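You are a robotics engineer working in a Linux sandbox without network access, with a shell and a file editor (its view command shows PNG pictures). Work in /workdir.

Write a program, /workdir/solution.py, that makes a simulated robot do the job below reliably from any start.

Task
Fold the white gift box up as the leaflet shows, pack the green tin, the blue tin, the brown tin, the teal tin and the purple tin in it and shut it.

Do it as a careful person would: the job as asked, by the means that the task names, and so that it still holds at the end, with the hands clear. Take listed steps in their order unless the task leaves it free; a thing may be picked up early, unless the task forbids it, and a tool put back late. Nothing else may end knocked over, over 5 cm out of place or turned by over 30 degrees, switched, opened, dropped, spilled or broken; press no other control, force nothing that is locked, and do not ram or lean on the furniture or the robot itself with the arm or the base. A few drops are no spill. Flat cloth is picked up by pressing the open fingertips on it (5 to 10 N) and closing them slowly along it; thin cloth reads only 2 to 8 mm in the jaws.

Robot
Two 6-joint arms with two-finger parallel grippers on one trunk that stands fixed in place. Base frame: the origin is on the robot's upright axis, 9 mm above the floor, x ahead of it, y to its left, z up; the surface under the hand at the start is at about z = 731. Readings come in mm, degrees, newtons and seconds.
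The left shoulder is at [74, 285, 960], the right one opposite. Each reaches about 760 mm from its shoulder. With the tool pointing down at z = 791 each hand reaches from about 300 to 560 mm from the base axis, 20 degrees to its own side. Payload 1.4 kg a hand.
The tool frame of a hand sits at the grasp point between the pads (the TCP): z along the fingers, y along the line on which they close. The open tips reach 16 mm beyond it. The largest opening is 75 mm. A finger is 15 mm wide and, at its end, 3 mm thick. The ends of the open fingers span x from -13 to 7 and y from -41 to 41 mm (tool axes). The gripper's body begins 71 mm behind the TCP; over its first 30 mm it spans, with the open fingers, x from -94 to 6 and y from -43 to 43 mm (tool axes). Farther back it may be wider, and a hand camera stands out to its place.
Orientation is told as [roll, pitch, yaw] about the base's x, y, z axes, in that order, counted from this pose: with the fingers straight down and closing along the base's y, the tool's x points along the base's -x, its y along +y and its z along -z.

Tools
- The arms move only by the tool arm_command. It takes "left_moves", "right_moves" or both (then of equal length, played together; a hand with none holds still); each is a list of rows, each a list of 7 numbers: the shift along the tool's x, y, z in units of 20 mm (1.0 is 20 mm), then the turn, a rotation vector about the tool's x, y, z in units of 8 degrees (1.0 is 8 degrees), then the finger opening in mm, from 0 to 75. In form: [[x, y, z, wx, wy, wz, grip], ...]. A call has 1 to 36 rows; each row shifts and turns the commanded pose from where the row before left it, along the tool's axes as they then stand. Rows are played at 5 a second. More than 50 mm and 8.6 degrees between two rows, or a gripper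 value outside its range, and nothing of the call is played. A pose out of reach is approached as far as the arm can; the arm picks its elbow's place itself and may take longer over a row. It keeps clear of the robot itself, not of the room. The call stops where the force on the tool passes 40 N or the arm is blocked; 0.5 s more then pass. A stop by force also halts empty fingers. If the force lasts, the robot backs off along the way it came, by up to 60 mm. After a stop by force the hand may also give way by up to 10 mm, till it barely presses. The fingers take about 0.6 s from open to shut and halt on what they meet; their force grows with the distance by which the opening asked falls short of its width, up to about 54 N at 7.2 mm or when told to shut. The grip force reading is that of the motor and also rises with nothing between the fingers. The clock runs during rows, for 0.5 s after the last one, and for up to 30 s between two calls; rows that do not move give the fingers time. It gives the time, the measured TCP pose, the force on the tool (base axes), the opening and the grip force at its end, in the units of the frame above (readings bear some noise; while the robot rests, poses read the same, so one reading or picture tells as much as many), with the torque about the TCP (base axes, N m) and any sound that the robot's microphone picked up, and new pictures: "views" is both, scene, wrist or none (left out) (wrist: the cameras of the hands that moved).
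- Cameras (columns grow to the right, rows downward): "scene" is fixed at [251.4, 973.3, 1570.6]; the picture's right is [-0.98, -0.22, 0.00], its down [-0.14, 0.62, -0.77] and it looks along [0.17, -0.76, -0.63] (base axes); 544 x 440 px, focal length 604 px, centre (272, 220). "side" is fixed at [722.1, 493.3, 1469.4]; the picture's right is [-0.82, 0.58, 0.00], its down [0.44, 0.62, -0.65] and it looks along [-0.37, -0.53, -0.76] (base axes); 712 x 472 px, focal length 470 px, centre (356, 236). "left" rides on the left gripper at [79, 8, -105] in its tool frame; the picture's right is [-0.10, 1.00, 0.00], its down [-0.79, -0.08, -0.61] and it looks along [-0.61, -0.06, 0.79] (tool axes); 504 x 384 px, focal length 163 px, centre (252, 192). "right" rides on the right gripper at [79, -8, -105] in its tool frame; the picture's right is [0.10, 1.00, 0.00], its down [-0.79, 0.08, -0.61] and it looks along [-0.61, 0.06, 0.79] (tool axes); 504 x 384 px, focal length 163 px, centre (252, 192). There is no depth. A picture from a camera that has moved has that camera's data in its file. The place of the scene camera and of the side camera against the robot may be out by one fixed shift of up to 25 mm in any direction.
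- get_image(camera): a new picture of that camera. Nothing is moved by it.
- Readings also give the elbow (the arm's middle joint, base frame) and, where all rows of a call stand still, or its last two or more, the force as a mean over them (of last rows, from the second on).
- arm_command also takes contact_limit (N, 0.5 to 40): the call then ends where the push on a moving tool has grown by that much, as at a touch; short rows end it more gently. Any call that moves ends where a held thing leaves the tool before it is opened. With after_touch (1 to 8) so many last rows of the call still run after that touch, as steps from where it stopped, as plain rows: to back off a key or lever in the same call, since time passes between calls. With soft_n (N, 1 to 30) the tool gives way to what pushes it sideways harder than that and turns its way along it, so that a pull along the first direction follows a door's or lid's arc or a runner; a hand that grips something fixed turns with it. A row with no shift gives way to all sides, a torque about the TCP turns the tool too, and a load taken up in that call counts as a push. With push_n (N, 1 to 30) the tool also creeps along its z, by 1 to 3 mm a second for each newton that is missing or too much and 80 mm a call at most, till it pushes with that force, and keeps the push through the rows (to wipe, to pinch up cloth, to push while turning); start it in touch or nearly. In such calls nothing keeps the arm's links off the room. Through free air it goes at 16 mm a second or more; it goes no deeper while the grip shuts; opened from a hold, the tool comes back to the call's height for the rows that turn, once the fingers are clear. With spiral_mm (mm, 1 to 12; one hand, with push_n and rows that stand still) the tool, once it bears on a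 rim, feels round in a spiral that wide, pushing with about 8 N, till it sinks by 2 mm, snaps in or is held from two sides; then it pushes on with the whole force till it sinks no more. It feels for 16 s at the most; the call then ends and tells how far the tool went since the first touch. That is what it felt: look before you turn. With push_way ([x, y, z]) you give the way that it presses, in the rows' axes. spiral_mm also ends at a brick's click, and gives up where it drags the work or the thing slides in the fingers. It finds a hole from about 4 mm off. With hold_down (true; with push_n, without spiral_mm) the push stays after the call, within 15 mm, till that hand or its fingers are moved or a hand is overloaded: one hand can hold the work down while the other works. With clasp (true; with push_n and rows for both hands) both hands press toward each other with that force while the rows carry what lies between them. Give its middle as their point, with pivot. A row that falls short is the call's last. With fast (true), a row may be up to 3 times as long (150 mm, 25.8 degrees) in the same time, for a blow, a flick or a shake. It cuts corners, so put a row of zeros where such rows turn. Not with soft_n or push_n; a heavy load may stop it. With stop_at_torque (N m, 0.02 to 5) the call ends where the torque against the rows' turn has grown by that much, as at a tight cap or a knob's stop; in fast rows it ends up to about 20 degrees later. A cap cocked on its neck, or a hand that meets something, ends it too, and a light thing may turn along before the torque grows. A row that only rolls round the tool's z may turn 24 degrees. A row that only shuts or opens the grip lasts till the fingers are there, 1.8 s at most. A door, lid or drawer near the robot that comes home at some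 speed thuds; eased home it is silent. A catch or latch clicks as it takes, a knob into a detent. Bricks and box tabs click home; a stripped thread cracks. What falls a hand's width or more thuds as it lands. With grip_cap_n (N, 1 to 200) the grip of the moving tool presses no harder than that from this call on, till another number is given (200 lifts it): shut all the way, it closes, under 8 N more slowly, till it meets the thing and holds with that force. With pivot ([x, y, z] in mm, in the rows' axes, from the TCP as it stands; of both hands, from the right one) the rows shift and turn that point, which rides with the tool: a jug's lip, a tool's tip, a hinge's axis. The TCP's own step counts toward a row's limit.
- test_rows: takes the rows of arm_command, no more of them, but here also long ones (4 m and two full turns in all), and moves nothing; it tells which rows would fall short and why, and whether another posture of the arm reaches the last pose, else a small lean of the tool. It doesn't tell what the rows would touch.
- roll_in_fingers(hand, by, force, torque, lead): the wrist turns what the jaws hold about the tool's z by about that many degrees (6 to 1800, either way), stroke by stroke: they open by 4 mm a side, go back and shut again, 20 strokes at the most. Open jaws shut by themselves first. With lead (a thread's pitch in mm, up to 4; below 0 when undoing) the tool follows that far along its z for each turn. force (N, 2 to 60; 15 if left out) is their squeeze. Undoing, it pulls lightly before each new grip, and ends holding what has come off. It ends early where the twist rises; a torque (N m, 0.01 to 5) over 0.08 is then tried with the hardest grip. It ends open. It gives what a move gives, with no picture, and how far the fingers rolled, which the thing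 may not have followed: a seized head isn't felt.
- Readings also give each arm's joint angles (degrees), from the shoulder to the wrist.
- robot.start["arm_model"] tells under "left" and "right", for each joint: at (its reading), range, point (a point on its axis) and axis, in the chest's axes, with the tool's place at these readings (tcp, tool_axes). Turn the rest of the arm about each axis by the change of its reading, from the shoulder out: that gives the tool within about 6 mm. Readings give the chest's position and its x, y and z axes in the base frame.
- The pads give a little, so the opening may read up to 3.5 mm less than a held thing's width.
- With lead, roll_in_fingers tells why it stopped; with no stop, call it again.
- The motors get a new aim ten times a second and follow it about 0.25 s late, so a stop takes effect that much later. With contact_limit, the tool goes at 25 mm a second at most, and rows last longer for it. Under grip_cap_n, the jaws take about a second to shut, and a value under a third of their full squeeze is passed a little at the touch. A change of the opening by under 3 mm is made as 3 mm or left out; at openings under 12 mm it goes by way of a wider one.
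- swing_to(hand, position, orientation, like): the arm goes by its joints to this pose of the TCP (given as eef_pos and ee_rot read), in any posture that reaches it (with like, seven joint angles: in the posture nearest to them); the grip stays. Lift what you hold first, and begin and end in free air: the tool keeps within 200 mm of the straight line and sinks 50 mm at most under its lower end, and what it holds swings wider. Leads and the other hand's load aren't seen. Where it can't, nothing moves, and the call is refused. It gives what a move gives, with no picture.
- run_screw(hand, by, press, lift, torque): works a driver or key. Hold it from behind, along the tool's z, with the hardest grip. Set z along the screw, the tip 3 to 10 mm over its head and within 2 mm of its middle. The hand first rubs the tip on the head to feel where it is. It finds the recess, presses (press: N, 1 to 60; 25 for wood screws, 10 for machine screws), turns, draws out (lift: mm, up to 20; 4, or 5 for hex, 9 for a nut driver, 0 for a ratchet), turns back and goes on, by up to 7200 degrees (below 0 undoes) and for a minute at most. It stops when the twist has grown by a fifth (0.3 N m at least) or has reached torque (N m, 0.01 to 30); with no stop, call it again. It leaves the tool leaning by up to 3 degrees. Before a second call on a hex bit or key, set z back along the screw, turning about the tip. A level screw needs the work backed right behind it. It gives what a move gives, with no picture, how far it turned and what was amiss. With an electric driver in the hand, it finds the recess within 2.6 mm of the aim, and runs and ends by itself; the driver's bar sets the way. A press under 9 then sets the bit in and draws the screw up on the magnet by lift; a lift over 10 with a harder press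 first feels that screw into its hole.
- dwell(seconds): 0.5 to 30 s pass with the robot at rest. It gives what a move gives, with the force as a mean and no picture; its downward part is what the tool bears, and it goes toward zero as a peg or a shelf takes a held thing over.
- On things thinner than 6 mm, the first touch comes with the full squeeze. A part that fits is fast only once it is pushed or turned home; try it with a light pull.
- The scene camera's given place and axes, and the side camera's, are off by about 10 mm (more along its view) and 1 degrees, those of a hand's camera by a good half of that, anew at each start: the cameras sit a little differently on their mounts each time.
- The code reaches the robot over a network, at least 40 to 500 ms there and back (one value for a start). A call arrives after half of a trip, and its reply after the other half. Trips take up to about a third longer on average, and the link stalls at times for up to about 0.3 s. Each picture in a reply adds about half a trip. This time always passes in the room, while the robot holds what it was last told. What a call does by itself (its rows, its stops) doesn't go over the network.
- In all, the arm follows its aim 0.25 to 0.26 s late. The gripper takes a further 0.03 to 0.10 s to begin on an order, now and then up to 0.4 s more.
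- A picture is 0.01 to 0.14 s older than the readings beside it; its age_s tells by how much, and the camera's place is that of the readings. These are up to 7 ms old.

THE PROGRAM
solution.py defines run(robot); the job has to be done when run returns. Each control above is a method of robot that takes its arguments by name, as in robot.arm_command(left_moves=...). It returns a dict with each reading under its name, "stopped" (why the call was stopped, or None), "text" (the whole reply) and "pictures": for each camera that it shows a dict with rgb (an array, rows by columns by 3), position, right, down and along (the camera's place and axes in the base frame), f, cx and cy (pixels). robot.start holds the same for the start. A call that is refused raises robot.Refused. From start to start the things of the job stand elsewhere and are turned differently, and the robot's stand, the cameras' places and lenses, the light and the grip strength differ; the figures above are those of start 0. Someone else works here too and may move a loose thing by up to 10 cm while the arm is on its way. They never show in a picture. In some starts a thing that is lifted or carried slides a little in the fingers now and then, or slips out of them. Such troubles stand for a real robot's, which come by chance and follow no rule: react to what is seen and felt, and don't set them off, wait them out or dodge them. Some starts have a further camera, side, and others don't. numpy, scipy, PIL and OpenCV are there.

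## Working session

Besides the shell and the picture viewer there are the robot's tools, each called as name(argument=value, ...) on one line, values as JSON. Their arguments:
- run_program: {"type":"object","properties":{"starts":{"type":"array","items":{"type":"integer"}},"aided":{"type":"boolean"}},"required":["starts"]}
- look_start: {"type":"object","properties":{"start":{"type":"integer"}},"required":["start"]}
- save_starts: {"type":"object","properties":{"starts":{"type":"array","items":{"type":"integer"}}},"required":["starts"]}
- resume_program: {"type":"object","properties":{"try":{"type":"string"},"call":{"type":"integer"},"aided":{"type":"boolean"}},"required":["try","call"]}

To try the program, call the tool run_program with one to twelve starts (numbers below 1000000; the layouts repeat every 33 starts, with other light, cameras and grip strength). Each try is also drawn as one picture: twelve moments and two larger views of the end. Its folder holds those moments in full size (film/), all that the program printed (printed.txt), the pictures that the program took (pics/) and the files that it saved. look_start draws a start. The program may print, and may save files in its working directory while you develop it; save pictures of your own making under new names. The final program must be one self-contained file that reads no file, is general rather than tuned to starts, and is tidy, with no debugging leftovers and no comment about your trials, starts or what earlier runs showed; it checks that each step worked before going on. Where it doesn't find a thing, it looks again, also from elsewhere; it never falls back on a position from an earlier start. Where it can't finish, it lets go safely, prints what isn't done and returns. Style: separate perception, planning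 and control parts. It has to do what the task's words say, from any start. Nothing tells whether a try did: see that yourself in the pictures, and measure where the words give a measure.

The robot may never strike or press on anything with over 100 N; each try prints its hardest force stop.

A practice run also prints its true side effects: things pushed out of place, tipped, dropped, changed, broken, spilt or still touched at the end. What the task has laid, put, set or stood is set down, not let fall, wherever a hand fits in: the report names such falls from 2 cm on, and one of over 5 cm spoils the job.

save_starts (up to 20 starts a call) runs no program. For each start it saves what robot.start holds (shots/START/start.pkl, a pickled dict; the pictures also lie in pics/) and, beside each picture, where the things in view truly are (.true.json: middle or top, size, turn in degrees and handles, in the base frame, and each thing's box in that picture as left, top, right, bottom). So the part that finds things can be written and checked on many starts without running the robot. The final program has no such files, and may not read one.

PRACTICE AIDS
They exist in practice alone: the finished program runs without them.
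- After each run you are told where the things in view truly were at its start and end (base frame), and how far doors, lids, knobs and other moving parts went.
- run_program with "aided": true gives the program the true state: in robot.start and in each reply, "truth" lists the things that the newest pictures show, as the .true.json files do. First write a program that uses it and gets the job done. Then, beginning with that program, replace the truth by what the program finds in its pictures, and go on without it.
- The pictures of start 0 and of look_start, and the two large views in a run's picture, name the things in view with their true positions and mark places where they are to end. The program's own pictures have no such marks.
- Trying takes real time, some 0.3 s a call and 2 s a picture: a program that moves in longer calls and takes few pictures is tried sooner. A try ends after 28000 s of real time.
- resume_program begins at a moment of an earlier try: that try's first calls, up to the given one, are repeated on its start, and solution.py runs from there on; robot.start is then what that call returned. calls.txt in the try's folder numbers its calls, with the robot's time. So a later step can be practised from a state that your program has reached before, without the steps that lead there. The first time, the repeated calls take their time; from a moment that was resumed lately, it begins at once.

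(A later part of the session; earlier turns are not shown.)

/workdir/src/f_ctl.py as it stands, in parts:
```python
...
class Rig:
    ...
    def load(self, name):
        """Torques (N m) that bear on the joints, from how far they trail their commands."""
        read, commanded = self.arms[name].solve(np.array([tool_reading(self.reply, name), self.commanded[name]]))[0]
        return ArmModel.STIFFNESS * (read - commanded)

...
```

```bash
cd /workdir && ls && wc -l src/*.py && python3 - <<'E'
import pickle,re
c=pickle.load(open('runs/098_start47/calls.pkl','rb'))
print(type(c),len(c))
print(c[0] if not isinstance(c[0],dict) else c[0].keys())
E
cat exp/harness.py
```

```text
__pycache__
bm
bm.py
bm_build.py
bm_comp.py
bm_ev.py
bm_ev2.py
bm_live.py
bmc0.pkl
bmc1.pkl
crop.py
data
dev.py
dr.sh
dry.py
ed.py
exp
last.sh
lg.sh
mk.sh
mont.py
mx.py
ov.py
pics
pl.py
qd.py
runs
shots
show.sh
sm.py
smoke.py
solution.py
src
src_bak_089
start0
t1.py
t_blk.py
t_col.py
t_dbg.py
t_feas.py
t_find.py
t_map.py
t_tin.py
t_tinr.py
t_tsc.py
top.py
tr.py
ts.py
v
vw.py
   118 src/a_geom.py
   159 src/b_arm.py
    65 src/c_box.py
   467 src/d_see.py
   104 src/d_seeb.py
    92 src/d_seec.py
   280 src/e_plan.py
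   445 src/e_strokes.py
   239 src/e_tsteps.py
   135 src/f_ctl.py
   315 src/g_job.py
  2419 total
<class 'list'> 61
(482, 'arm_command', {'left_moves': [[-0.9005116359351014, -0.1680336771049781, 0.9525447973387429, 0.018083362706214908, 0.2403343466160257, 0.08204282946853378, 45.0], [-0.9767817161643144, -0.22214464882588913, 0.8044743889665427, -0.020358344773291293, 0.14047231133412003, 0.1045440501072203, 45.0], [-0.9815119038659326, -0.3115329777386705, 0.7768356925695968, -0.04040848334171475, 0.12480360190234448, 0.10377921843148658, 45.0], [-0.9763919877423384, -0.401856786147448, 0.7468652488309147, -0.05843758916651409, 0.10717825456454638, 0.10247417232271715, 45.0], [-0.9612731411972089, -0.4918728330494275, 0.714644940133644, -0.0742600947136156, 0.08780955584838818, 0.10062831448629614, 45.0], [-0.9361709788168217, -0.5803146610498573, 0.6802701690257891, -0.08771170842211028, 0.06692890301649784, 0.09824203763261531, 45.0], [-0.9012690949643964, -0.6659149476747842, 0.6438498020187808, -0.09865124302411626, 0.04478370366677768, 0.09531672052432955, 45.0], [-0.8569195077163133, -0.7474284088170975, 0.605506034512058, -0.10696223403167161, 0.02163508635156171, 0.09185472224110647, 45.0], [-0.80363992172785, -0.8236548191427829, 0.5653741742128944, -0.11255432867780941, -0.0022445563051539893, 0.08785937474897997, 45.0], [-0.7421077856222844, -0.8934617008137877, 0.5236023407600043, -0.11536442785529906, -0.026574168460979316, 0.08333497386146342, 45.0], [-0.6731511835640844, -0.955806227349288, 0.4803510796448279, -0.11535756606530924, -0.051066750534291515, 0.07828676868093588, 45.0], [-0.5977366655079634, -1.009755894154182, 0.43579288895283524, -0.11252751704393929, -0.0754321704111748, 0.07272094961246142, 45.0], [-0.5169541848566354, -1.054507521311902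, 0.3901116579160487, -0.10689711554953107, -0.09938003820520323, 0.06664463504827307, 45.0], [-0.4319993745477177, -1.0894041775811645, 0.3435020167660241, -0.09851828874071715, -0.122622615407873, 0.060065856831646246, 45.0], [-0.3441534515639745, -1.113949646866459, 0.29616859789816774, -0.08747179362635109, -0.14487772857854123, 0.05299354462486612, 45.0], [-0.25476109420280296, -1.1278200992563883, 0.2483252088833467, -0.07386666019747286, -0.1658716573381866, 0.04543750933168061, 45.0], [-1.1368683772161604e-14, 5.684341886080802e-15, -1.1368683772161604e-14, -2.4128440707974145e-16, -6.845609297639411e-15, 1.3946005374048116e-15, 45.0]]}, {'stopped': None, 'text': "time_s: 964.0\nleft_eef_pos: [273.5, 94.2, 838.0]\nleft_ee_rot: [12.9, -14.9, -77.0]\nleft_contact_force: [3.5, -2.7, 0.0]\nleft_wrist_torque: [0.04, 0.08, 0.0]\nleft_finger_gap: 44.9\nleft_grip_force: 0.0\nleft_joint angles: [50.4, 6.4, 0.0, 132.9, 21.8, 95.0, -25.7]\nleft_elbow: [91.0, 261.8, 1222.0]\nright_eef_pos: [332.6, -376.6, 990.2]\nright_ee_rot: [-1.2, -27.1, 56.4]\nright_contact_force: [1.1, 0.3, 0.9]\nright_wrist_torque: [-0.03, 0.01, -0.01]\nright_finger_gap: 74.5\nright_grip_force: 0.0\nright_joint angles: [-22.9, -2.2, 0.0, 104.1, 71.3, 63.7, -77.4]\nright_elbow: [69.0, -303.9, 1224.0]\nleft joints allow a turn about the tool's z of: [70.0, -150.0]\nchest position: [-0.1, -0.3, 960.0]\nchest axes: [[1.0, 0.0, 0.0], [0.0, 1.0, 0.0], [0.0, 0.0, 1.0]]", 'time_s': 964.0, 'left_eef_pos': [273.5, 94.2, 838.0], 'left_ee_rot': [12.9, -14.9, -77.0], 'left_contact_force': [3.5, -2.7, 0.0], 'left_wrist_torque': [0.04, 0.08, 0.0], 'left_finger_gap': 44.9, 'left_grip_force': 0.0, 'left_joint angles': [50.4, 6.4, 0.0, 132.9, 21.8, 95.0, -25.7], 'left_elbow': [91.0, 261.8, 1222.0], 'right_eef_pos': [332.6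, -376.6, 990.2], 'right_ee_rot': [-1.2, -27.1, 56.4], 'right_contact_force': [1.1, 0.3, 0.9], 'right_wrist_torque': [-0.03, 0.01, -0.01], 'right_finger_gap': 74.5, 'right_grip_force': 0.0, 'right_joint angles': [-22.9, -2.2, 0.0, 104.1, 71.3, 63.7, -77.4], 'right_elbow': [69.0, -303.9, 1224.0], "left joints allow a turn about the tool's z of": [70.0, -150.0], 'chest position': [-0.1, -0.3, 960.0], 'chest axes': [[1.0, 0.0, 0.0], [0.0, 1.0, 0.0], [0.0, 0.0, 1.0]], 'truth': [{'name': 'white gift box', 'centre': [382.0, 59.0, 737.0], 'size': [183.0, 193.0, 3.0], 'yaw': 13.0, 'tilt': 0, 'foot_top_z': [735.0, 738.0]}, {'name': 'tin', 'centre': [549.0, -232.0, 748.0], 'size': [50.0, 50.0, 26.0], 'yaw': 150.0, 'tilt': 0, 'foot_top_z': [735.0, 761.0]}, {'name': 'white gift box inside', 'top': [382.0, 61.0, 738.0], 'size': [156.0, 156.0], 'yaw': 13.0}, {'name': 'tin', 'centre': [298.0, -249.0, 748.0], 'size': [50.0, 50.0, 26.0], 'yaw': -148.0, 'tilt': 0, 'foot_top_z': [735.0, 761.0]}, {'name': 'tin', 'centre': [445.0, -188.0, 748.0], 'size': [50.0, 50.0, 26.0], 'yaw': 1.0, 'tilt': 0, 'foot_top_z': [735.0, 761.0]}, {'name': 'tin', 'centre': [611.0, -139.0, 748.0], 'size': [50.0, 50.0, 26.0], 'yaw': 53.0, 'tilt': 0, 'foot_top_z': [735.0, 761.0]}, {'name': 'tin', 'centre': [472.0, -290.0, 748.0], 'size': [50.0, 50.0, 26.0], 'yaw': 2.0, 'tilt': 0, 'foot_top_z': [735.0, 761.0]}, {'name': 'white gift box left back ear', 'centre': [289.0, 138.0, 762.0], 'handles': [[308.0, 145.0, 757.0]], 'moves': 'turns', 'axis': [0.19, 0.05, -0.98], 'pivot': [267.0, 128.0, 758.0], 'now': 80.3, 'shut_open': [90.0, 0.0]}, {'name': 'white gift box left side', 'centre': [289.0, 37.0, 758.0], 'moves': 'turns', 'axis': [-0.23, 0.97, 0.0], 'pivot': [293.0, 38.0, 737.0], 'now': 78.5, 'shut_open': [90.0, 0.0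]}, {'name': 'white gift box back wall', 'centre': [355.0, 174.0, 737.0], 'moves': 'turns', 'axis': [0.97, 0.23, 0.0], 'pivot': [360.0, 153.0, 737.0], 'now': 1.0, 'shut_open': [90.0, 0.0]}, {'name': 'white gift box left front ear', 'centre': [336.0, -51.0, 763.0], 'handles': [[358.0, -49.0, 758.0]], 'moves': 'turns', 'axis': [-0.19, -0.05, 0.98], 'pivot': [310.0, -53.0, 758.0], 'now': 82.3, 'shut_open': [90.0, 0.0]}, {'name': 'white gift box right back ear', 'centre': [429.0, 169.0, 761.0], 'handles': [[410.0, 167.0, 760.0]], 'moves': 'turns', 'axis': [0.14, 0.03, 0.99], 'pivot': [453.0, 172.0, 759.0], 'now': 82.4, 'shut_open': [90.0, 0.0]}, {'name': 'white gift box left lid wing', 'centre': [228.0, 264.0, 738.0], 'handles': [[215.0, 271.0, 738.0]], 'moves': 'turns', 'axis': [-0.23, 0.97, 0.0], 'pivot': [245.0, 265.0, 737.0], 'now': 1.3, 'shut_open': [90.0, 0.0]}, {'name': 'white gift box right side', 'centre': [474.0, 81.0, 758.0], 'moves': 'turns', 'axis': [0.23, -0.97, 0.0], 'pivot': [471.0, 80.0, 737.0], 'now': 82.0, 'shut_open': [90.0, 0.0]}, {'name': 'white gift box lid', 'centre': [329.0, 284.0, 737.0], 'moves': 'turns', 'axis': [0.97, 0.23, 0.0], 'pivot': [350.0, 195.0, 737.0], 'now': -1.0, 'shut_open': [90.0, 0.0]}, {'name': 'white gift box front wall', 'centre': [408.0, -54.0, 745.0], 'moves': 'turns', 'axis': [-0.97, -0.23, 0.0], 'pivot': [404.0, -35.0, 737.0], 'now': 23.7, 'shut_open': [90.0, 0.0]}]})


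import time,pickle,traceback,copy
RESUME=None;UNTIL=99;AID=False;STEPS=0;CHECKS=999
np.set_printoptions(suppress=True,precision=1,linewidth=200)
TN={'left side':'side-','right side':'side+','left front ear':'front ear-','right front ear':'front ear+','left back ear':'back ear-','right back ear':'back ear+','front wall':'front','wall top':'rim','inner wall':'inner','back wall':'back','lid':'lid','left lid wing':'wing-','right lid wing':'wing+','lid flap':'flap'}
def f0(v): return '['+' '.join(f'{x:.0f}' for x in v)+']'
def fpr(c):
    e=Rotation.from_matrix(c.marks[-1].swing@c.attitude@np.diag([-1.,1,-1])).as_euler('ZXY',degrees=True)
    return f'{c.hand[0]}{f0(c.marks[0].point[:2])}({e[0]:.0f},{-e[2]:.0f},{e[1]:.0f})'+''.join(f' {k}={v:.0f}' for k,v in c.least.items() if v<1)
class Spy:
    def __init__(s,robot):
        s.r=robot;s.start=robot.start;s.Refused=robot.Refused;s.n=0;s.calls=[];s.ang={};s.tins=[];s.place=None;s.take(robot.start)
    def take(s,r):
        if r.get('truth'): s.tins=[t['centre'] for t in r['truth'] if t['name']=='tin']
        for t in r.get('truth',[]):
            if t['name']=='white gift box': s.place=vec(*t['centre'][:2],t['foot_top_z'][0],t['yaw']);s.tilt=t['tilt']
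            elif 'now' in t and t['name'][15:] in TN: s.ang[TN[t['name'][15:]]]=t['now']
    def __getattr__(s,k):
        def f(**kw):
            if k=='test_rows':
                r=s.r.test_rows(**kw);s.n+=1;s.tr=r['text'];return r
            r=getattr(s.r,k)(**kw);s.n+=1;s.take(r);s.calls.append((s.n,k,kw,{a:b for a,b in r.items() if a!='pictures'}))
            extra=[l for l in r['text'].split('\n') if not l.startswith(('stops so','left_','right_','time_s','chest','left joints allow','right joints allow','taken')) and 'so far' not in l]
            if extra: print('   !!',s.n,[e.replace('hand out of reach, approached as far as the arm can','OOR')[:110] for e in extra])
            return r
        return f
class Stop(Exception): pass
def pack_view(v): return dict(name=v.name,png=cv2.imencode('.png',v.rgb)[1],pic={k:x for k,x in v.picture.items() if k!='rgb'},joints=v.joints,gaps=v.gaps,**v.dev)
_vi=View.__init__
def _vinit(s,name,picture,*a): _vi(s,name,picture,*a);s.picture=picture
View.__init__=_vinit
def pick_ck(st):
    cks=[pickle.load(open('/workdir/runs/%s/%s.ck'%r,'rb')) for r in (RESUME if isinstance(RESUME,list) else [RESUME])]
    return min(cks,key=lambda c:abs(c['rig']['reply']['time_s']-st['time_s'])/20+sum(np.abs(np.subtract(c['rig']['reply'][k],st[k])).sum() for k in ('left_eef_pos','right_eef_pos')))
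CH=36;_send=Rig._send
def _chunked(s,orders):
    for i in range(0,len(orders),CH):
        rest=_send(s,orders[i:i+CH])
        if CH<36:
            h=TRACED[0];E=s.estimator;B=E.box();sp=s.robot
            T=inverse(B)@s.tool(h);ch={k:v for k,v in sp.ang.items() if abs(v-SHOWN.get(k,0))>1.5};SHOWN.update(ch)
            print('      ',sp.n,*[f0(apply(T,finger_spot(d,s.gap(h),4))[1:]) for d in (-1,1)],'F'+f0(-s.force(h)@B[:3,:3]),*[f'{k}={v:.0f}' for k,v in ch.items()])
        if rest: return rest+orders[i+CH:]
    return []
Rig._send=_chunked
BOTH=0;FS='';FINE=0;TRACED=[0];SHOWN={}
class DevJob(Job):
    def __init__(s,robot):
        s.spy=Spy(robot);s.ck=ck=RESUME and pick_ck(robot.start);s.views=[];s.checks=[]
        if ck: s.spy.start=ck['start'];vars(s.spy).update(ck['spy'])
        super().__init__(s.spy);E=s.estimator;view=s.rig.view;s.at=ck['at'] if ck else -1
        def spied(camera):
            v=view(camera);v.dev=dict(n=s.spy.n,ang=dict(s.spy.ang),place=s.spy.place,tins=s.spy.tins,state=E.state.copy(),cov=E.covariance.astype('f4'),loose=dict(s.scene.loose),packed=dict(s.scene.packed),doing=s.doing,k=len(s.views));s.views.append(pack_view(v));return v
        s.rig.view=spied
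        if ck:
            E.state,E.covariance=ck['E'];vars(s.rig).update(ck['rig']);s.rig.aim={h:Aim(**a) for h,a in ck['aim'].items()}
            B=s.scene.bench=Bench.__new__(Bench);B.frame=ck['frame'];B.distances=ck['dist'].astype('f4');s.scene.loose,s.scene.packed=ck['tins'];vars(s).update(ck.get('job',{}))
    def save(s,at):
        if at>UNTIL or STEPS and at>=s.at+STEPS: raise Stop
        E=s.estimator;B=s.scene.bench
        pickle.dump(dict(at=at,start=dict(s.spy.start),spy={k:getattr(s.spy,k) for k in ('n','ang','place','tins')},E=(E.state,E.covariance),aim={h:vars(a) for h,a in s.rig.aim.items()},
            rig={k:v for k,v in vars(s.rig).items() if k not in ('robot','arms','estimator','aim','view')},frame=B.frame,dist=np.minimum(B.distances,255).round().astype('u1'),tins=(s.scene.loose,s.scene.packed),job={k:getattr(s,k) for k in ('locked',) if hasattr(s,k)}),open(f'{at}.ck','wb'))
    def report(s,tag,names=()):
        E=s.estimator;a=E.angles();t=s.spy.ang
        print(f'  {tag} #{s.spy.n} box{f0(E.part("place"))}'+(f' err{f0(E.part("place")-s.spy.place)}' if s.spy.place is not None else ''),*[f'{k}={a[k]:.0f}/{t.get(k,np.nan):.0f}' for k in a if k in names or abs(a[k]-t.get(k,a[k]))>7])
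    def tins(s):
        T=np.array(s.spy.tins).reshape(-1,3);print('  tins',*[f'{c[:2]}{f0(p[:2])}'+(f'e{np.linalg.norm((T-p)[:,:2],axis=1).min():.0f}' if len(T) else '') for c,p in s.scene.loose.items()])
    def survey(s):
        if not s.ck: super().survey();s.report('survey');s.tins()
    def fold(s,step):
        if s.deep: return super().fold(step)
        at=s.steps.index(step);at+=at==len(s.steps)-1
        if at>=s.at: s.save(at);print(f'{at} {step.label} #{s.spy.n}');s.deep=1;super().fold(step);s.deep=0
    deep=0
    def pack(s):
        at=len(s.steps)-1
        if at>=s.at: s.save(at);print(f'{at} pack #{s.spy.n}');s.tins();super().pack()
    def check(s,step,*a):
        r=super().check(step,*a);s.report('check',step.leaves)
        for k,v in s.spy.ang.items():
            if AID and abs(s.estimator.angles()[k]-v)>(4 if k in step.leaves else 12): s.estimator.expect_angle(k,v,3)
        s.checks.append(1)
        if len(s.checks)>=CHECKS: raise Stop
        return r
    def follow(s,c,*a,**k):
        global CH
        n=s.spy.n;FEEL.clear();TRACED[0]=c.hand;CH=FINE if FINE and ('helper' in k or BOTH) and re.search(FS,s.doing) else 36
        try: super().follow(c,*a,**k)
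        finally: CH=36;print('   ',fpr(c),f'#{n}',f0(c.goal) if hasattr(c,'goal') else '',*FEEL)
    def move_tin(s,c,plan):
        super().move_tin(c,plan);T=np.array(s.spy.tins).reshape(-1,3);p=dict(zip({**s.scene.loose,**s.scene.packed},s.scene.tins()))[c]
        print('    ',c,'packed'*(c in s.scene.packed),f0(apply(inverse(s.estimator.box()),p)),f'e{np.linalg.norm((T-p)[:,:2],axis=1).min():.0f}' if len(T) else '')
    def make_room(s,step):
        b=s.estimator.box();super().make_room(step)
        if not np.allclose(b,s.estimator.box()): s.report('moved')
_fe=Estimator.feel
def _feel(s,*a):
    m=_fe(s,*a);FEEL.append(f'{m:.1f}');return m
FEEL=[];Estimator.feel=_feel
_bp=better_place
def better_place(*a):
    r=_bp(*a);print('  goal',f0([*r[0][:2,3],azimuth(r[0][:3,0])]),r[1]);return r
_run=run
def run(robot):
    global Job
    jobs=[];t=time.time();c=time.process_time()
    def Job(r): jobs.append(DevJob(r));return jobs[0]
    try: _run(robot)
    except Stop: pass
    except Exception: print(traceback.format_exc()[-900:])
    j=jobs[0];print(f'END {time.time()-t:.0f}s cpu {time.process_time()-c:.0f}s calls {j.spy.n} views {len(j.views)}',vars(j.spy).get('tr','')[:50])
    pickle.dump(j.spy.calls,open('calls.pkl','wb'));pickle.dump((dict(j.spy.start),j.views),open('views.pkl','wb'));print(' '*3100+'.')
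```

```bash
cd /workdir && cat src/f_ctl.py src/g_job.py
```

```text
# ---------------------------------------------------------------------------
# Control
# ---------------------------------------------------------------------------

class Rig:
    """Turns aims into rows, making up for the arms' errors, friction and softness."""

    def __init__(self, robot):
        self.robot, self.reply, self.stop, self.clicks = robot, robot.start, None, 0
        self.arms = {name: ArmModel(name, robot.start) for name in HANDS}
        self.estimator = Estimator(self.arms)
        self.commanded = {name: tool_reading(self.reply, name) for name in HANDS}
        self.lag = {name: np.zeros(6) for name in HANDS}
        self.trim = {name: np.zeros(6) for name in HANDS}
        self.aim = {name: Aim(self.tool(name), self.gap(name)) for name in HANDS}
        self.wanted = {name: self.joints(name) for name in HANDS}

    def load(self, name):
        """Torques (N m) that bear on the joints, from how far they trail their commands."""
        read, commanded = self.arms[name].solve(np.array([tool_reading(self.reply, name), self.commanded[name]]))[0]
        return ArmModel.STIFFNESS * (read - commanded)

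    def joints(self, name):
        return self.arms[name].solve(tool_reading(self.reply, name))[0] + ArmModel.FLEX * self.load(name)

    def tool(self, name):
        return self.estimator.tool(name, self.joints(name))

    def gap(self, name):
        return self.reply[name + "_finger_gap"]

    def force(self, name):
        """The force on the fingertips that best explains the load on the joints."""
        arm, weights = self.arms[name], 1 / (ArmModel.FRICTION * ArmModel.STIFFNESS)
        rates = arm.levers(self.joints(name))[0]
        return np.linalg.lstsq(rates * weights[:, None], self.load(name) * weights, rcond=None)[0]

    def view(self, camera):
        pictures = self.reply.get("pictures") or {}
        if camera not in pictures:
            pictures = self.robot.get_image(camera=camera)["pictures"]
        return View(camera, pictures[camera], {name: self.joints(name) for name in HANDS},
                    {name: self.gap(name) for name in HANDS})

    def _command_for(self, name, aim):
        arm, joints = self.arms[name], self.estimator.readings_for(name, aim.tool)
        travel = joints - self.wanted[name]
        self.wanted[name] = joints
        self.lag[name] = np.clip(self.lag[name] + travel / 0.3, -1, 1)
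        self.trim[name] *= np.exp(-np.abs(travel).max() / 10)
        return arm.chain(joints + arm.FRICTION * self.lag[name] + self.trim[name]
                         + arm.give(joints, aim.force, aim.torque))[0]

    def _send(self, orders):
        """Play orders, each a commanded pose and an opening for each moving hand. Gives those that a stop left over."""
        moves, poses, before = {}, dict(self.commanded), {name: self.joints(name) for name in orders[0]}
        for order in orders:
            for name, (there, gap) in order.items():
                here, poses[name] = poses[name], there
                row = [*apply(inverse(here), there[:3, 3]) / 20, *rotation_between(here, there) / 8, gap]
                moves.setdefault(name + "_moves", []).append([float(value) for value in row])
        verdict = self.robot.test_rows(**moves)["text"]
        if "would fall short" in verdict:
            raise self._broken_off(verdict)
        self.commanded = poses
        self._take(self.robot.arm_command(**moves))
        for name, joints in before.items():
            self.estimator.arm_moved(name, np.abs(self.joints(name) - joints).max())
        if not self.stop:
            return []
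        idle = {name: (poses[name], self.aim[name].opening()) for name in HANDS}
        row = re.search(r"row (\d+)", self.stop)
        return [{**idle, **order} for order in orders[min(int(row[1]) if row else 36, len(orders)) - 1:]]

    def _take(self, reply):
        """After any stop, the next rows of both hands count from where they are."""
        self.reply, self.stop = reply, reply["stopped"] or "".join(re.findall(".*out of reach.*", reply["text"]))
        self.clicks += reply["text"].count("click")
        if self.stop:
            self.commanded = {name: tool_reading(reply, name) for name in HANDS}

    def _broken_off(self, reason):
        """Take the hands' present state as their aims."""
        self.aim = {name: Aim(self.tool(name), self.gap(name), self.force(name), shut=self.gap(name) < CARD)
                    for name in HANDS}
        self.trim = {name: np.zeros(6) for name in HANDS}
        return Trouble(reason)

    @staticmethod
    def _eased(poses, order, millimetres):
        """Orders that lead from these poses to an order in small enough steps."""
        count = max(steps_between(poses[name], goal, millimetres, 8.4) for name, (goal, _) in order.items())
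        return [{name: (blend(poses[name], goal, k / count), gap) for name, (goal, gap) in order.items()}
                for k in range(1, count + 1)]

    def play(self, paths, holding=False):
        """Lead each hand through its aims. Card that slides between the fingers is reported
        as a lost load, which only counts when `holding`."""
        orders, poses = [], dict(self.commanded)
        for leg in range(max(map(len, paths.values()))):
            ends = {name: path[min(leg, len(path) - 1)] for name, path in paths.items()}
            count = max(max(steps_between(self.aim[name].tool, end.tool, end.stride, 7.5),
                            int(np.ceil(abs(end.gap - self.aim[name].gap) / end.stride))) for name, end in ends.items())
            for k in range(1, count + 1):
                aims = {name: self.aim[name].toward(end, k / count) for name, end in ends.items()}
                order = {name: (self._command_for(name, aim), aim.opening()) for name, aim in aims.items()}
                orders += self._eased(poses, order, 48)
                poses.update({name: goal for name, (goal, _) in order.items()})
            self.aim.update(ends)
        stops = 0
        while orders:
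            rest, orders = self._send(orders[:36]), orders[36:]
            if rest:
                stops += 1
                if holding or stops > 6 or "held thing" not in self.stop:
                    raise self._broken_off(self.stop)
                orders = self._eased(self.commanded, rest[0], 20) + [{**rest[0], **order} for order in rest[1:] + orders]

    def wait(self, seconds):
        self._take(self.robot.dwell(seconds=seconds))
        if self.stop:
            raise self._broken_off(self.stop)

    def miss(self, name):
        return apply(self.aim[name].tool, (0, 0, FINGER_END)) - apply(self.tool(name), (0, 0, FINGER_END))

    def settle(self, name, tolerance=1.5, tries=3):
        """Take out what friction has left between a free hand and its aim."""
        for _ in range(tries):
            if np.linalg.norm(self.miss(name)) < tolerance:
                return
            self.trim[name] += 0.7 * np.clip(self.wanted[name] - self.joints(name), -2, 2)
            self.play({name: [self.aim[name]]})



class Job:
    """Makes the strokes one after another and checks what each has done."""

    ATTEMPTS, ZEALS = 4, (1, 1.15, 1, 0.85, 1.3, 1.1, 1)

    def __init__(self, robot):
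        self.rig, self.cameras = Rig(robot), list(robot.start["pictures"])
        self.eyes = [vec(*picture["position"]) for name, picture in robot.start["pictures"].items() if name not in HANDS]
        self.estimator = self.rig.estimator
        self.scene, self.steps = Scene(self.estimator), folding_steps()
        self.engaged, self.tried, self.setbacks, self.doing = [], [], {}, "looking for the box"

    def run(self):
        self.survey()
        for step in self.steps[:-1]:
            self.fold(step)
        self.pack()
        self.check(self.steps[-1])
        self.fold(self.steps[-1])

    # Looking

    def planner(self):
        return Planner(self.scene)

    def look(self, cameras):
        views = [self.rig.view(camera) for camera in cameras]
        for view in views:
            self.scene.follow_box(view)
        return views

    def survey(self):
        for facing in (0, 35, -35):
            if facing:
                self.rig.play({hand: [Aim(tool_at(apply(self.rig.tool(hand), TIPS), attitude(facing, 15), TIPS), OPEN)]
                               for hand in HANDS[:1]})
            views = [self.rig.view(camera) for camera in self.cameras]
            if self.scene.find_blank(views):
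                break
        else:
            raise Trouble("the box is nowhere to be seen")
        self.scene.survey(views)
        for along in ((190, -200), (40, -340)):
            for hand, offset in zip(HANDS, along):
                self.look_over(hand, apply(self.estimator.box(), offset * EY))
            self.scene.survey([self.rig.view(hand) for hand in HANDS])
        self.rest(*HANDS)
        self.scene.survey([self.rig.view(camera) for camera in self.cameras])

    def look_over(self, hand, point):
        """Bring a hand's camera to where it sees across the bench past a point."""
        across, planner = self.scene.bench.frame[:3, 0], self.planner()
        spots = [point + (x, y, height) for height, x, y in product((210, 290), (-30, 30, -90), (0, -70, 70, -140))]
        self.go_to(planner.best(lookouts(planner, point + 190 * across, spots), [hand], self.others()))

    def check(self, step):
        """Read off the pictures which angles a step has left."""
        views = [self.rig.view(camera) for camera in self.cameras]
        self.scene.read_angles(views, step.scans)
        self.scene.follow_tins(views)

    # Moving

    def others(self):
        planner = self.planner()
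        return {other_hand(hand): planner.spheres(hand, self.rig.commanded[hand], self.rig.tool(hand)) for hand in HANDS}

    def go_to(self, choice):
        hand, aim = choice.hand, choice.hover.aim(choice.attitude).placed(self.estimator.box())
        now = self.rig.aim[hand]
        if steps_between(now.tool, aim.tool, 20, 6) > 1:
            way = self.planner().way(hand, now.tool, aim.tool, max(aim.gap, now.gap), self.others()[hand])
            self.rig.play({hand: [Aim(tool, aim.gap) for tool in way[2::3]] + [aim]})

    def rest(self, *hands):
        for hand in hands:
            self.go_to(resting_place(self.planner(), hand, self.eyes, self.others()))

    def make_way(self, choice):
        """Have the other hand wait clear of a stroke."""
        planner, idle = self.planner(), other_hand(choice.hand)
        taken = np.vstack([self.others()[idle], *planner.spheres(choice.hand, planner.commands(choice.hand, choice.tools), choice.tools)])
        self.go_to(resting_place(planner, idle, self.eyes, {idle: taken}))

    def approach(self, choice):
        """Go to where a stroke begins and make sure that the box is still where it was planned for."""
        before = self.estimator.box()
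        self.go_to(choice)
        view = self.look([choice.hand])[0]
        if steps_between(before, self.estimator.box(), 25, 8) > 1:
            raise Trouble("the box has moved")
        return view

    def follow(self, choice, helper=None, partner=None, holding=False):
        """Lead a hand through its marks. A helper braces against its push; a partner moves along with it."""
        rig, paths = self.rig, {}
        movers, braced = [choice] + [partner] * bool(partner), helper and rig.aim[helper.hand]
        self.engaged += movers
        self.tried = [(mover.hand, mover.tools[0]) for mover in movers]
        for marks in zip(*[[mover.hover] + mover.marks for mover in movers]):
            for mover, mark in zip(movers, marks):
                paths.setdefault(mover.hand, []).append(mark.aim(mover.attitude).placed(self.estimator.box()))
            mark, aim = marks[0], paths[choice.hand][-1]
            if helper:
                box, force = self.estimator.box(), mark.support * braced.force - (1 - mark.support / 2) * aim.force * (1, 1, 0)
                paths.setdefault(helper.hand, []).append(
                    Aim(box @ mark.carry @ inverse(box) @ braced.tool, braced.gap, force, shut=braced.shut))
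            if mark.then:
                rig.play(paths, holding)
                paths = {}
            if mark.then == "settle":
                rig.settle(choice.hand)
            elif mark.then == "feel":
                for mover, mark in zip(movers, marks):
                    self.feel(mover, mark)
            elif mark.then == "arrived":
                print("     miss", rig.miss(choice.hand) @ self.estimator.box()[:3, :3])  # DEV
                if rig.miss(choice.hand) @ unit(aim.force) > 12:
                    raise Trouble("something is in the way")
            elif mark.then == "borne":
                print("     miss", rig.miss(choice.hand) @ self.estimator.box()[:3, :3])  # DEV
                if np.abs(rig.miss(choice.hand) @ self.estimator.box()[:3, 1:3]).max() > 6:
                    raise Trouble("the fingertips don't rest where they should")
            elif mark.then == "alone":
                self.let_go(helper)
                helper = None
            elif mark.then == "gripped":
                if rig.gap(choice.hand) < aim.opening() + 0.8:
                    raise Trouble("there is nothing between the fingers")
            elif mark.then:
                rig.wait(mark.then)
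        if paths:
            rig.play(paths)

    def feel(self, choice, mark):
        """Correct the height by fingertips that bear on the bench, going lower if they don't yet."""
        for _ in range(2):
            if self.estimator.feel(choice.hand, self.rig.joints(choice.hand), mark.spot, mark.point[2]) > -3:
                return
            self.rig.play({choice.hand: [mark.aim(choice.attitude).placed(self.estimator.box())]})

    def unload(self, hand):
        """Take the load off a hand where it is."""
        aim = self.rig.aim[hand]
        if aim.force.any():
            idle = Aim(self.rig.tool(hand), aim.gap, shut=aim.shut)
            self.rig.play({hand: [aim.toward(idle, share) for share in (0.4, 0.8, 1)]})

    def let_go(self, choice):
        """Free a hand from what it touches. A tin in its fingers is set down first."""
        hand, rig, box = choice.hand, self.rig, self.estimator.box()
        self.engaged = [other for other in self.engaged if other is not choice]
        self.unload(hand)
        aim, tool = rig.aim[hand], rig.tool(hand)
        gripping = rig.gap(hand) > aim.opening() + 0.8
        if gripping and hasattr(choice, "goal"):
            tool[2, 3] = box[2, 3] + TIN_HEIGHT - 2
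        gap = min(OPEN, rig.gap(hand) + 16) if gripping or 0 < aim.gap < 15 else aim.gap
        away = box[:3, :3] @ choice.away if choice.away else -70 * tool[:3, 2]
        rig.play({hand: [Aim(tool, aim.gap, shut=aim.shut, stride=8), Aim(tool, gap, stride=8), Aim(pose(None, away) @ tool, gap, stride=15)]})

    def clear_hands(self, *first):
        """Free both hands and bring them to rest. A hand that is hindered tries again once the other has gone."""
        engaged = self.engaged[::-1]
        hands = dict.fromkeys([*first, *(choice.hand for choice in engaged), *HANDS])
        moves = ([partial(self.unload, choice.hand) for choice in engaged] + [partial(self.let_go, choice) for choice in engaged]
                 + [partial(self.rest, hand) for hand in hands])
        for _ in range(2):
            moves = [move for move in moves if not self.attempt(move)]

    def attempt(self, *actions):
        """Whether these actions go through, one after another."""
        try:
            for action in actions:
                action()
        except Trouble as trouble:
            print(f"{self.doing}: {trouble}")
            return False
        return True

    def perform(self, choice, **how):
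        self.follow(choice, **how)
        self.engaged = [other for other in self.engaged if other is how.get("helper")]

    # Folding

    def fold(self, step):
        """Try a step till it holds, each time in another way and with another push."""
        for zeal in (*self.ZEALS, None):
            for earlier in () if self.done(step) else step.needs:
                self.fold(earlier)
            if self.done(step):
                return
            self.doing, self.scene.setbacks = step.label, self.setbacks.setdefault(step, [])
            if zeal is None:
                raise Trouble("the fold doesn't hold")
            self.attempt(partial(self.make_room, step), partial(self.make_strokes, step, zeal))
            self.estimator.expect_shift(4, 2)
            self.clear_hands()
            self.check(step)
            if not self.done(step):
                self.setbacks[step] += self.tried
                step.strokes, step.otherwise = step.otherwise, step.strokes

    def done(self, step):
        return step.done(self.estimator.angles(), self.rig.clicks)

    def make_strokes(self, step, zeal):
        choice, helper, _ = plan_step(self.planner(), step)
        if hasattr(choice, "y"):
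            choice.marks = choice.script(helper.y - choice.y)
        choice.marks = [mark.but(force=mark.force * (zeal, zeal, 1)) for mark in choice.marks]
        self.make_way(helper or choice)
        if helper:
            self.approach(helper)
            self.follow(helper)
            self.expect(helper.bends, 6)
        self.approach(choice)
        self.perform(choice, helper=helper)
        self.expect(step.leaves, 6)
        self.unload(other_hand(choice.hand))
        self.rest(choice.hand)

    def expect(self, angles, spread):
        for name, angle in angles.items():
            self.estimator.expect_angle(name, angle, spread)

    def has_room(self, steps):
        """Whether the first of these steps can be made here, and with it those that work on the same part."""
        together = {raise_front: 3, bend_rim: 2, loosen_lid: 2}.get(steps[0].strokes, 1)
        angles = accumulate([step.leaves for step in steps], lambda bent, more: {**bent, **more}, initial=self.estimator.angles())
        return all(step_cost(Planner(self.scene, angles=bent), step) < FAIR for step, bent in zip(steps[:together], angles))

    def make_room(self, step):
        """Where a step is hard to make, move the box, and first the tins that are in its way."""
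        alike = [later for later in self.steps[self.steps.index(step):] if later.suits == step.suits]
        if self.has_room(alike):
            return
        goal, colours, swept = better_place(self.scene, alike)
        for colour in colours:
            self.move_tin(colour, lambda: tin_parking(self.scene, colour, swept, self.scene.loose[colour]))
        for moves in range(4):
            near = steps_between(self.estimator.box(), goal, 9, 3)
            if near == 1 or moves and near < 4 and self.has_room(alike):
                return
            choice, partner, _ = box_move(self.planner(), goal)
            self.make_way(choice)
            for mover in filter(None, (choice, partner)):
                self.approach(mover)
            self.perform(choice, partner=partner)
            self.estimator.expect_shift(10, 4, goal)
            self.clear_hands(choice.hand)
            self.look(self.cameras)

    # Packing

    def move_tin(self, colour, plan):
        """Make a planned stroke on a tin once the hand's camera has seen it where the plan has it,
        and see where the stroke has left it."""
        scene = self.scene
        for _ in range(self.ATTEMPTS):
            choice, expected = plan(), scene.loose[colour]
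            self.make_way(choice)
            if not scene.sight_tin([self.approach(choice)], colour, expected + square_grid(5, 130)):
                break
            if colour in scene.packed:
                return
            if np.linalg.norm(scene.loose[colour] - expected) < 15:
                choice.marks = choice.script(apply(inverse(self.estimator.box()), scene.loose[colour]))
                self.perform(choice, holding=True)
                goal = apply(self.estimator.box(), choice.goal)
                scene.note_tin(colour, goal)
                scene.sight_tin(self.look([choice.hand]), colour, goal + square_grid(5, 130))
                return
        raise Trouble(f"the {colour} tin isn't where it was")

    def search_tin(self, colour):
        """Look for a tin afresh, from where the hands wait and then from other places."""
        self.scene.note_tin(colour, None)
        self.scene.follow_tins(self.look(self.cameras))
        for hand, along in (("right", -200), ("right", 0), ("right", -340), ("left", 0), ("left", 190)):
            if colour in {**self.scene.loose, **self.scene.packed}:
                return
            with suppress(Trouble):
                self.rest(other_hand(hand))
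                self.look_over(hand, apply(self.estimator.box(), (-40, along, 0)))
                self.scene.follow_tins(self.look(self.cameras))

    def pack(self):
        scene, failures = self.scene, dict.fromkeys(TIN_HUES, 0)
        for _ in range(len(TIN_HUES) * self.ATTEMPTS):
            if len(scene.packed) == len(TIN_HUES):
                return self.clear_hands()
            front = apply(self.estimator.box(), (-40, -150, 0))
            colour = min((name for name in TIN_HUES if name not in scene.packed),
                         key=lambda name: 150 * failures[name] + np.linalg.norm(scene.loose.get(name, front) - front))
            self.doing, scene.setbacks = f"packing the {colour} tin", self.setbacks.setdefault(colour, [])
            if colour not in scene.loose or not self.attempt(partial(self.move_tin, colour, partial(tin_packing, scene, colour))):
                failures[colour] += 1
                scene.setbacks += self.tried
                self.clear_hands()
                self.search_tin(colour)
        raise Trouble("it can't be got into the box")


def run(robot):
    job = Job(robot)
    try:
        job.run()
    except (Trouble, robot.Refused) as trouble:
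        print(f"Not done from {job.doing} on: {trouble}")
        with suppress(robot.Refused):
            job.clear_hands()
```

```bash
cd /workdir && python3 - <<'E'
import pickle,re
c=pickle.load(open('runs/098_start47/calls.pkl','rb'))
TN={'front wall':'front','wall top':'rim','inner wall':'inner'}
for n,k,kw,r in c:
    ex=[l for l in r['text'].split('\n') if not l.startswith(('left_','right_','time_s','chest','left joints allow','right joints allow'))]
    a={TN[t['name'][15:]]:t['now'] for t in r.get('truth',[]) if t['name'][15:] in TN}
    print(n,k,a,[e[:200] for e in ex],[x for x in r if 'sound' in x])
E
grep -l -i click runs/*/printed.txt | tail -20; grep -h -i click runs/09*/printed.txt | head -20
```

```text
482 arm_command {'front': 23.7} [] []
483 get_image {'front': 23.7} ['taken'] []
485 arm_command {'front': 23.7} [] []
487 arm_command {'front': 23.7} [] []
489 arm_command {'front': 23.6} [] []
491 arm_command {'front': 23.6} [] []
493 arm_command {'inner': 5.2, 'rim': 69.8, 'front': 23.6} [] []
494 get_image {'inner': 5.2, 'rim': 69.8, 'front': 23.6} ['taken'] []
496 arm_command {'inner': 5.2, 'rim': 69.8, 'front': 23.6} [] []
498 arm_command {'inner': 5.2, 'rim': 69.8, 'front': 23.6} [] []
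500 arm_command {'inner': 5.2, 'rim': 69.8, 'front': 23.6} [] []
502 arm_command {'inner': 5.2, 'rim': 69.8, 'front': 23.6} [] []
504 arm_command {'inner': 5.2, 'rim': 69.8, 'front': 23.6} [] []
506 arm_command {'inner': 5.2, 'rim': 69.8, 'front': 29.8} [] []
508 arm_command {'inner': 5.2, 'rim': 69.8, 'front': 46.0} [] []
510 arm_command {'inner': 5.2, 'rim': 66.6, 'front': 82.3} [] []
512 arm_command {'inner': 5.2, 'rim': 63.3, 'front': 90.6} [] []
513 dwell {'inner': 5.2, 'rim': 63.3, 'front': 90.6} [] []
515 arm_command {'inner': 5.2, 'rim': 63.3, 'front': 90.6} [] []
517 arm_command {'rim': 89.5, 'inner': 10.5, 'front': 81.5} [] []
519 arm_command {'rim': 88.7, 'inner': 14.5, 'front': 82.2} [] []
520 dwell {'rim': 88.9, 'inner': 14.6, 'front': 82.5} [] []
522 arm_command {'rim': 85.3, 'inner': 28.8, 'front': 85.9} ['stopped in row 3 (right hand): the held thing left the tool; the commanded pose is now the measured one'] []
524 arm_command {'front': 87.0, 'rim': 86.3, 'inner': 34.8} [] []
526 arm_command {'inner': 51.2, 'front': 88.0, 'rim': 94.0} [] []
528 arm_command {'inner': 62.3, 'front': 88.5, 'rim': 95.2} [] []
530 arm_command {'inner': 65.4, 'front': 88.5, 'rim': 93.7} [] []
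532 arm_command {'front': 90.6, 'inner': 105.8, 'rim': 74.5} ['stopped in row 3 (right hand): the held thing left the tool; the commanded pose is now the measured one'] []
534 arm_command {'front': 90.3, 'inner': 96.8, 'rim': 83.7} [] []
536 arm_command {'front': 90.6, 'inner': 97.0, 'rim': 83.6} [] []
538 arm_command {'front': 90.6, 'inner': 97.0, 'rim': 83.6} [] []
540 arm_command {'front': 90.6, 'inner': 97.0, 'rim': 83.6} [] []
541 dwell {'front': 90.6, 'inner': 97.0, 'rim': 83.6} [] []
543 arm_command {'front': 90.2, 'inner': 95.4, 'rim': 85.1} [] []
545 arm_command {'front': 89.3, 'inner': 93.9, 'rim': 85.1} [] []
547 arm_command {'front': 89.3, 'inner': 93.9, 'rim': 85.1} [] []
549 arm_command {'rim': 85.1, 'inner': 93.9, 'front': 89.3} [] []
551 arm_command {'rim': 85.1, 'inner': 93.9, 'front': 89.3} [] []
553 arm_command {'rim': 85.1, 'inner': 93.9, 'front': 89.3} [] []
555 arm_command {'rim': 85.1, 'inner': 93.9, 'front': 89.3} [] []
557 arm_command {'inner': 93.9, 'rim': 85.1, 'front': 89.3} [] []
559 arm_command {'rim': 85.1, 'inner': 93.9} [] []
561 arm_command {} [] []
562 get_image {} ['taken'] []
563 get_image {} ['taken'] []
564 get_image {} ['taken'] []
565 get_image {} ['taken'] []
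567 arm_command {'rim': 85.1, 'inner': 93.9, 'front': 89.3} [] []
568 get_image {'rim': 85.1, 'inner': 93.9, 'front': 89.3} ['taken'] []
570 arm_command {'rim': 85.1, 'inner': 93.9, 'front': 89.3} [] []
572 arm_command {'rim': 85.1, 'inner': 93.9, 'front': 89.3} [] []
574 arm_command {'rim': 85.1, 'inner': 93.9, 'front': 89.3} [] []
576 arm_command {'rim': 87.3, 'inner': 91.8, 'front': 89.4} [] []
578 arm_command {'rim': 90.8, 'inner': 88.3, 'front': 89.4} [] []
579 dwell {'rim': 91.0, 'inner': 88.1, 'front': 89.4} [] []
581 arm_command {'rim': 91.0, 'inner': 88.1, 'front': 89.3} [] []
583 arm_command {} [] []
584 get_image {} ['taken'] []
585 get_image {} ['taken'] []
586 get_image {} ['taken'] []
587 get_image {} ['taken'] []
runs/045_start5/printed.txt
runs/075_start5/printed.txt
runs/095_start1/printed.txt
runs/096_start33/printed.txt
runs/096_start35/printed.txt
runs/096_start40/printed.txt
runs/096_start50/printed.txt
runs/096_start53/printed.txt
   !! 496 ['heard: click, click']
   !! 445 ['heard: click, click']
   !! 792 ['heard: click, click', 'stopped in row 7 (right hand): the held thing left the tool; the commanded pose is now the measured one']
   !! 691 ['heard: click, click']
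   !! 408 ['heard: click, click', 'stopped in row 8 (right hand): the held thing left the tool; the commanded pose is now the measured one']
   !! 511 ['heard: click, click']
```

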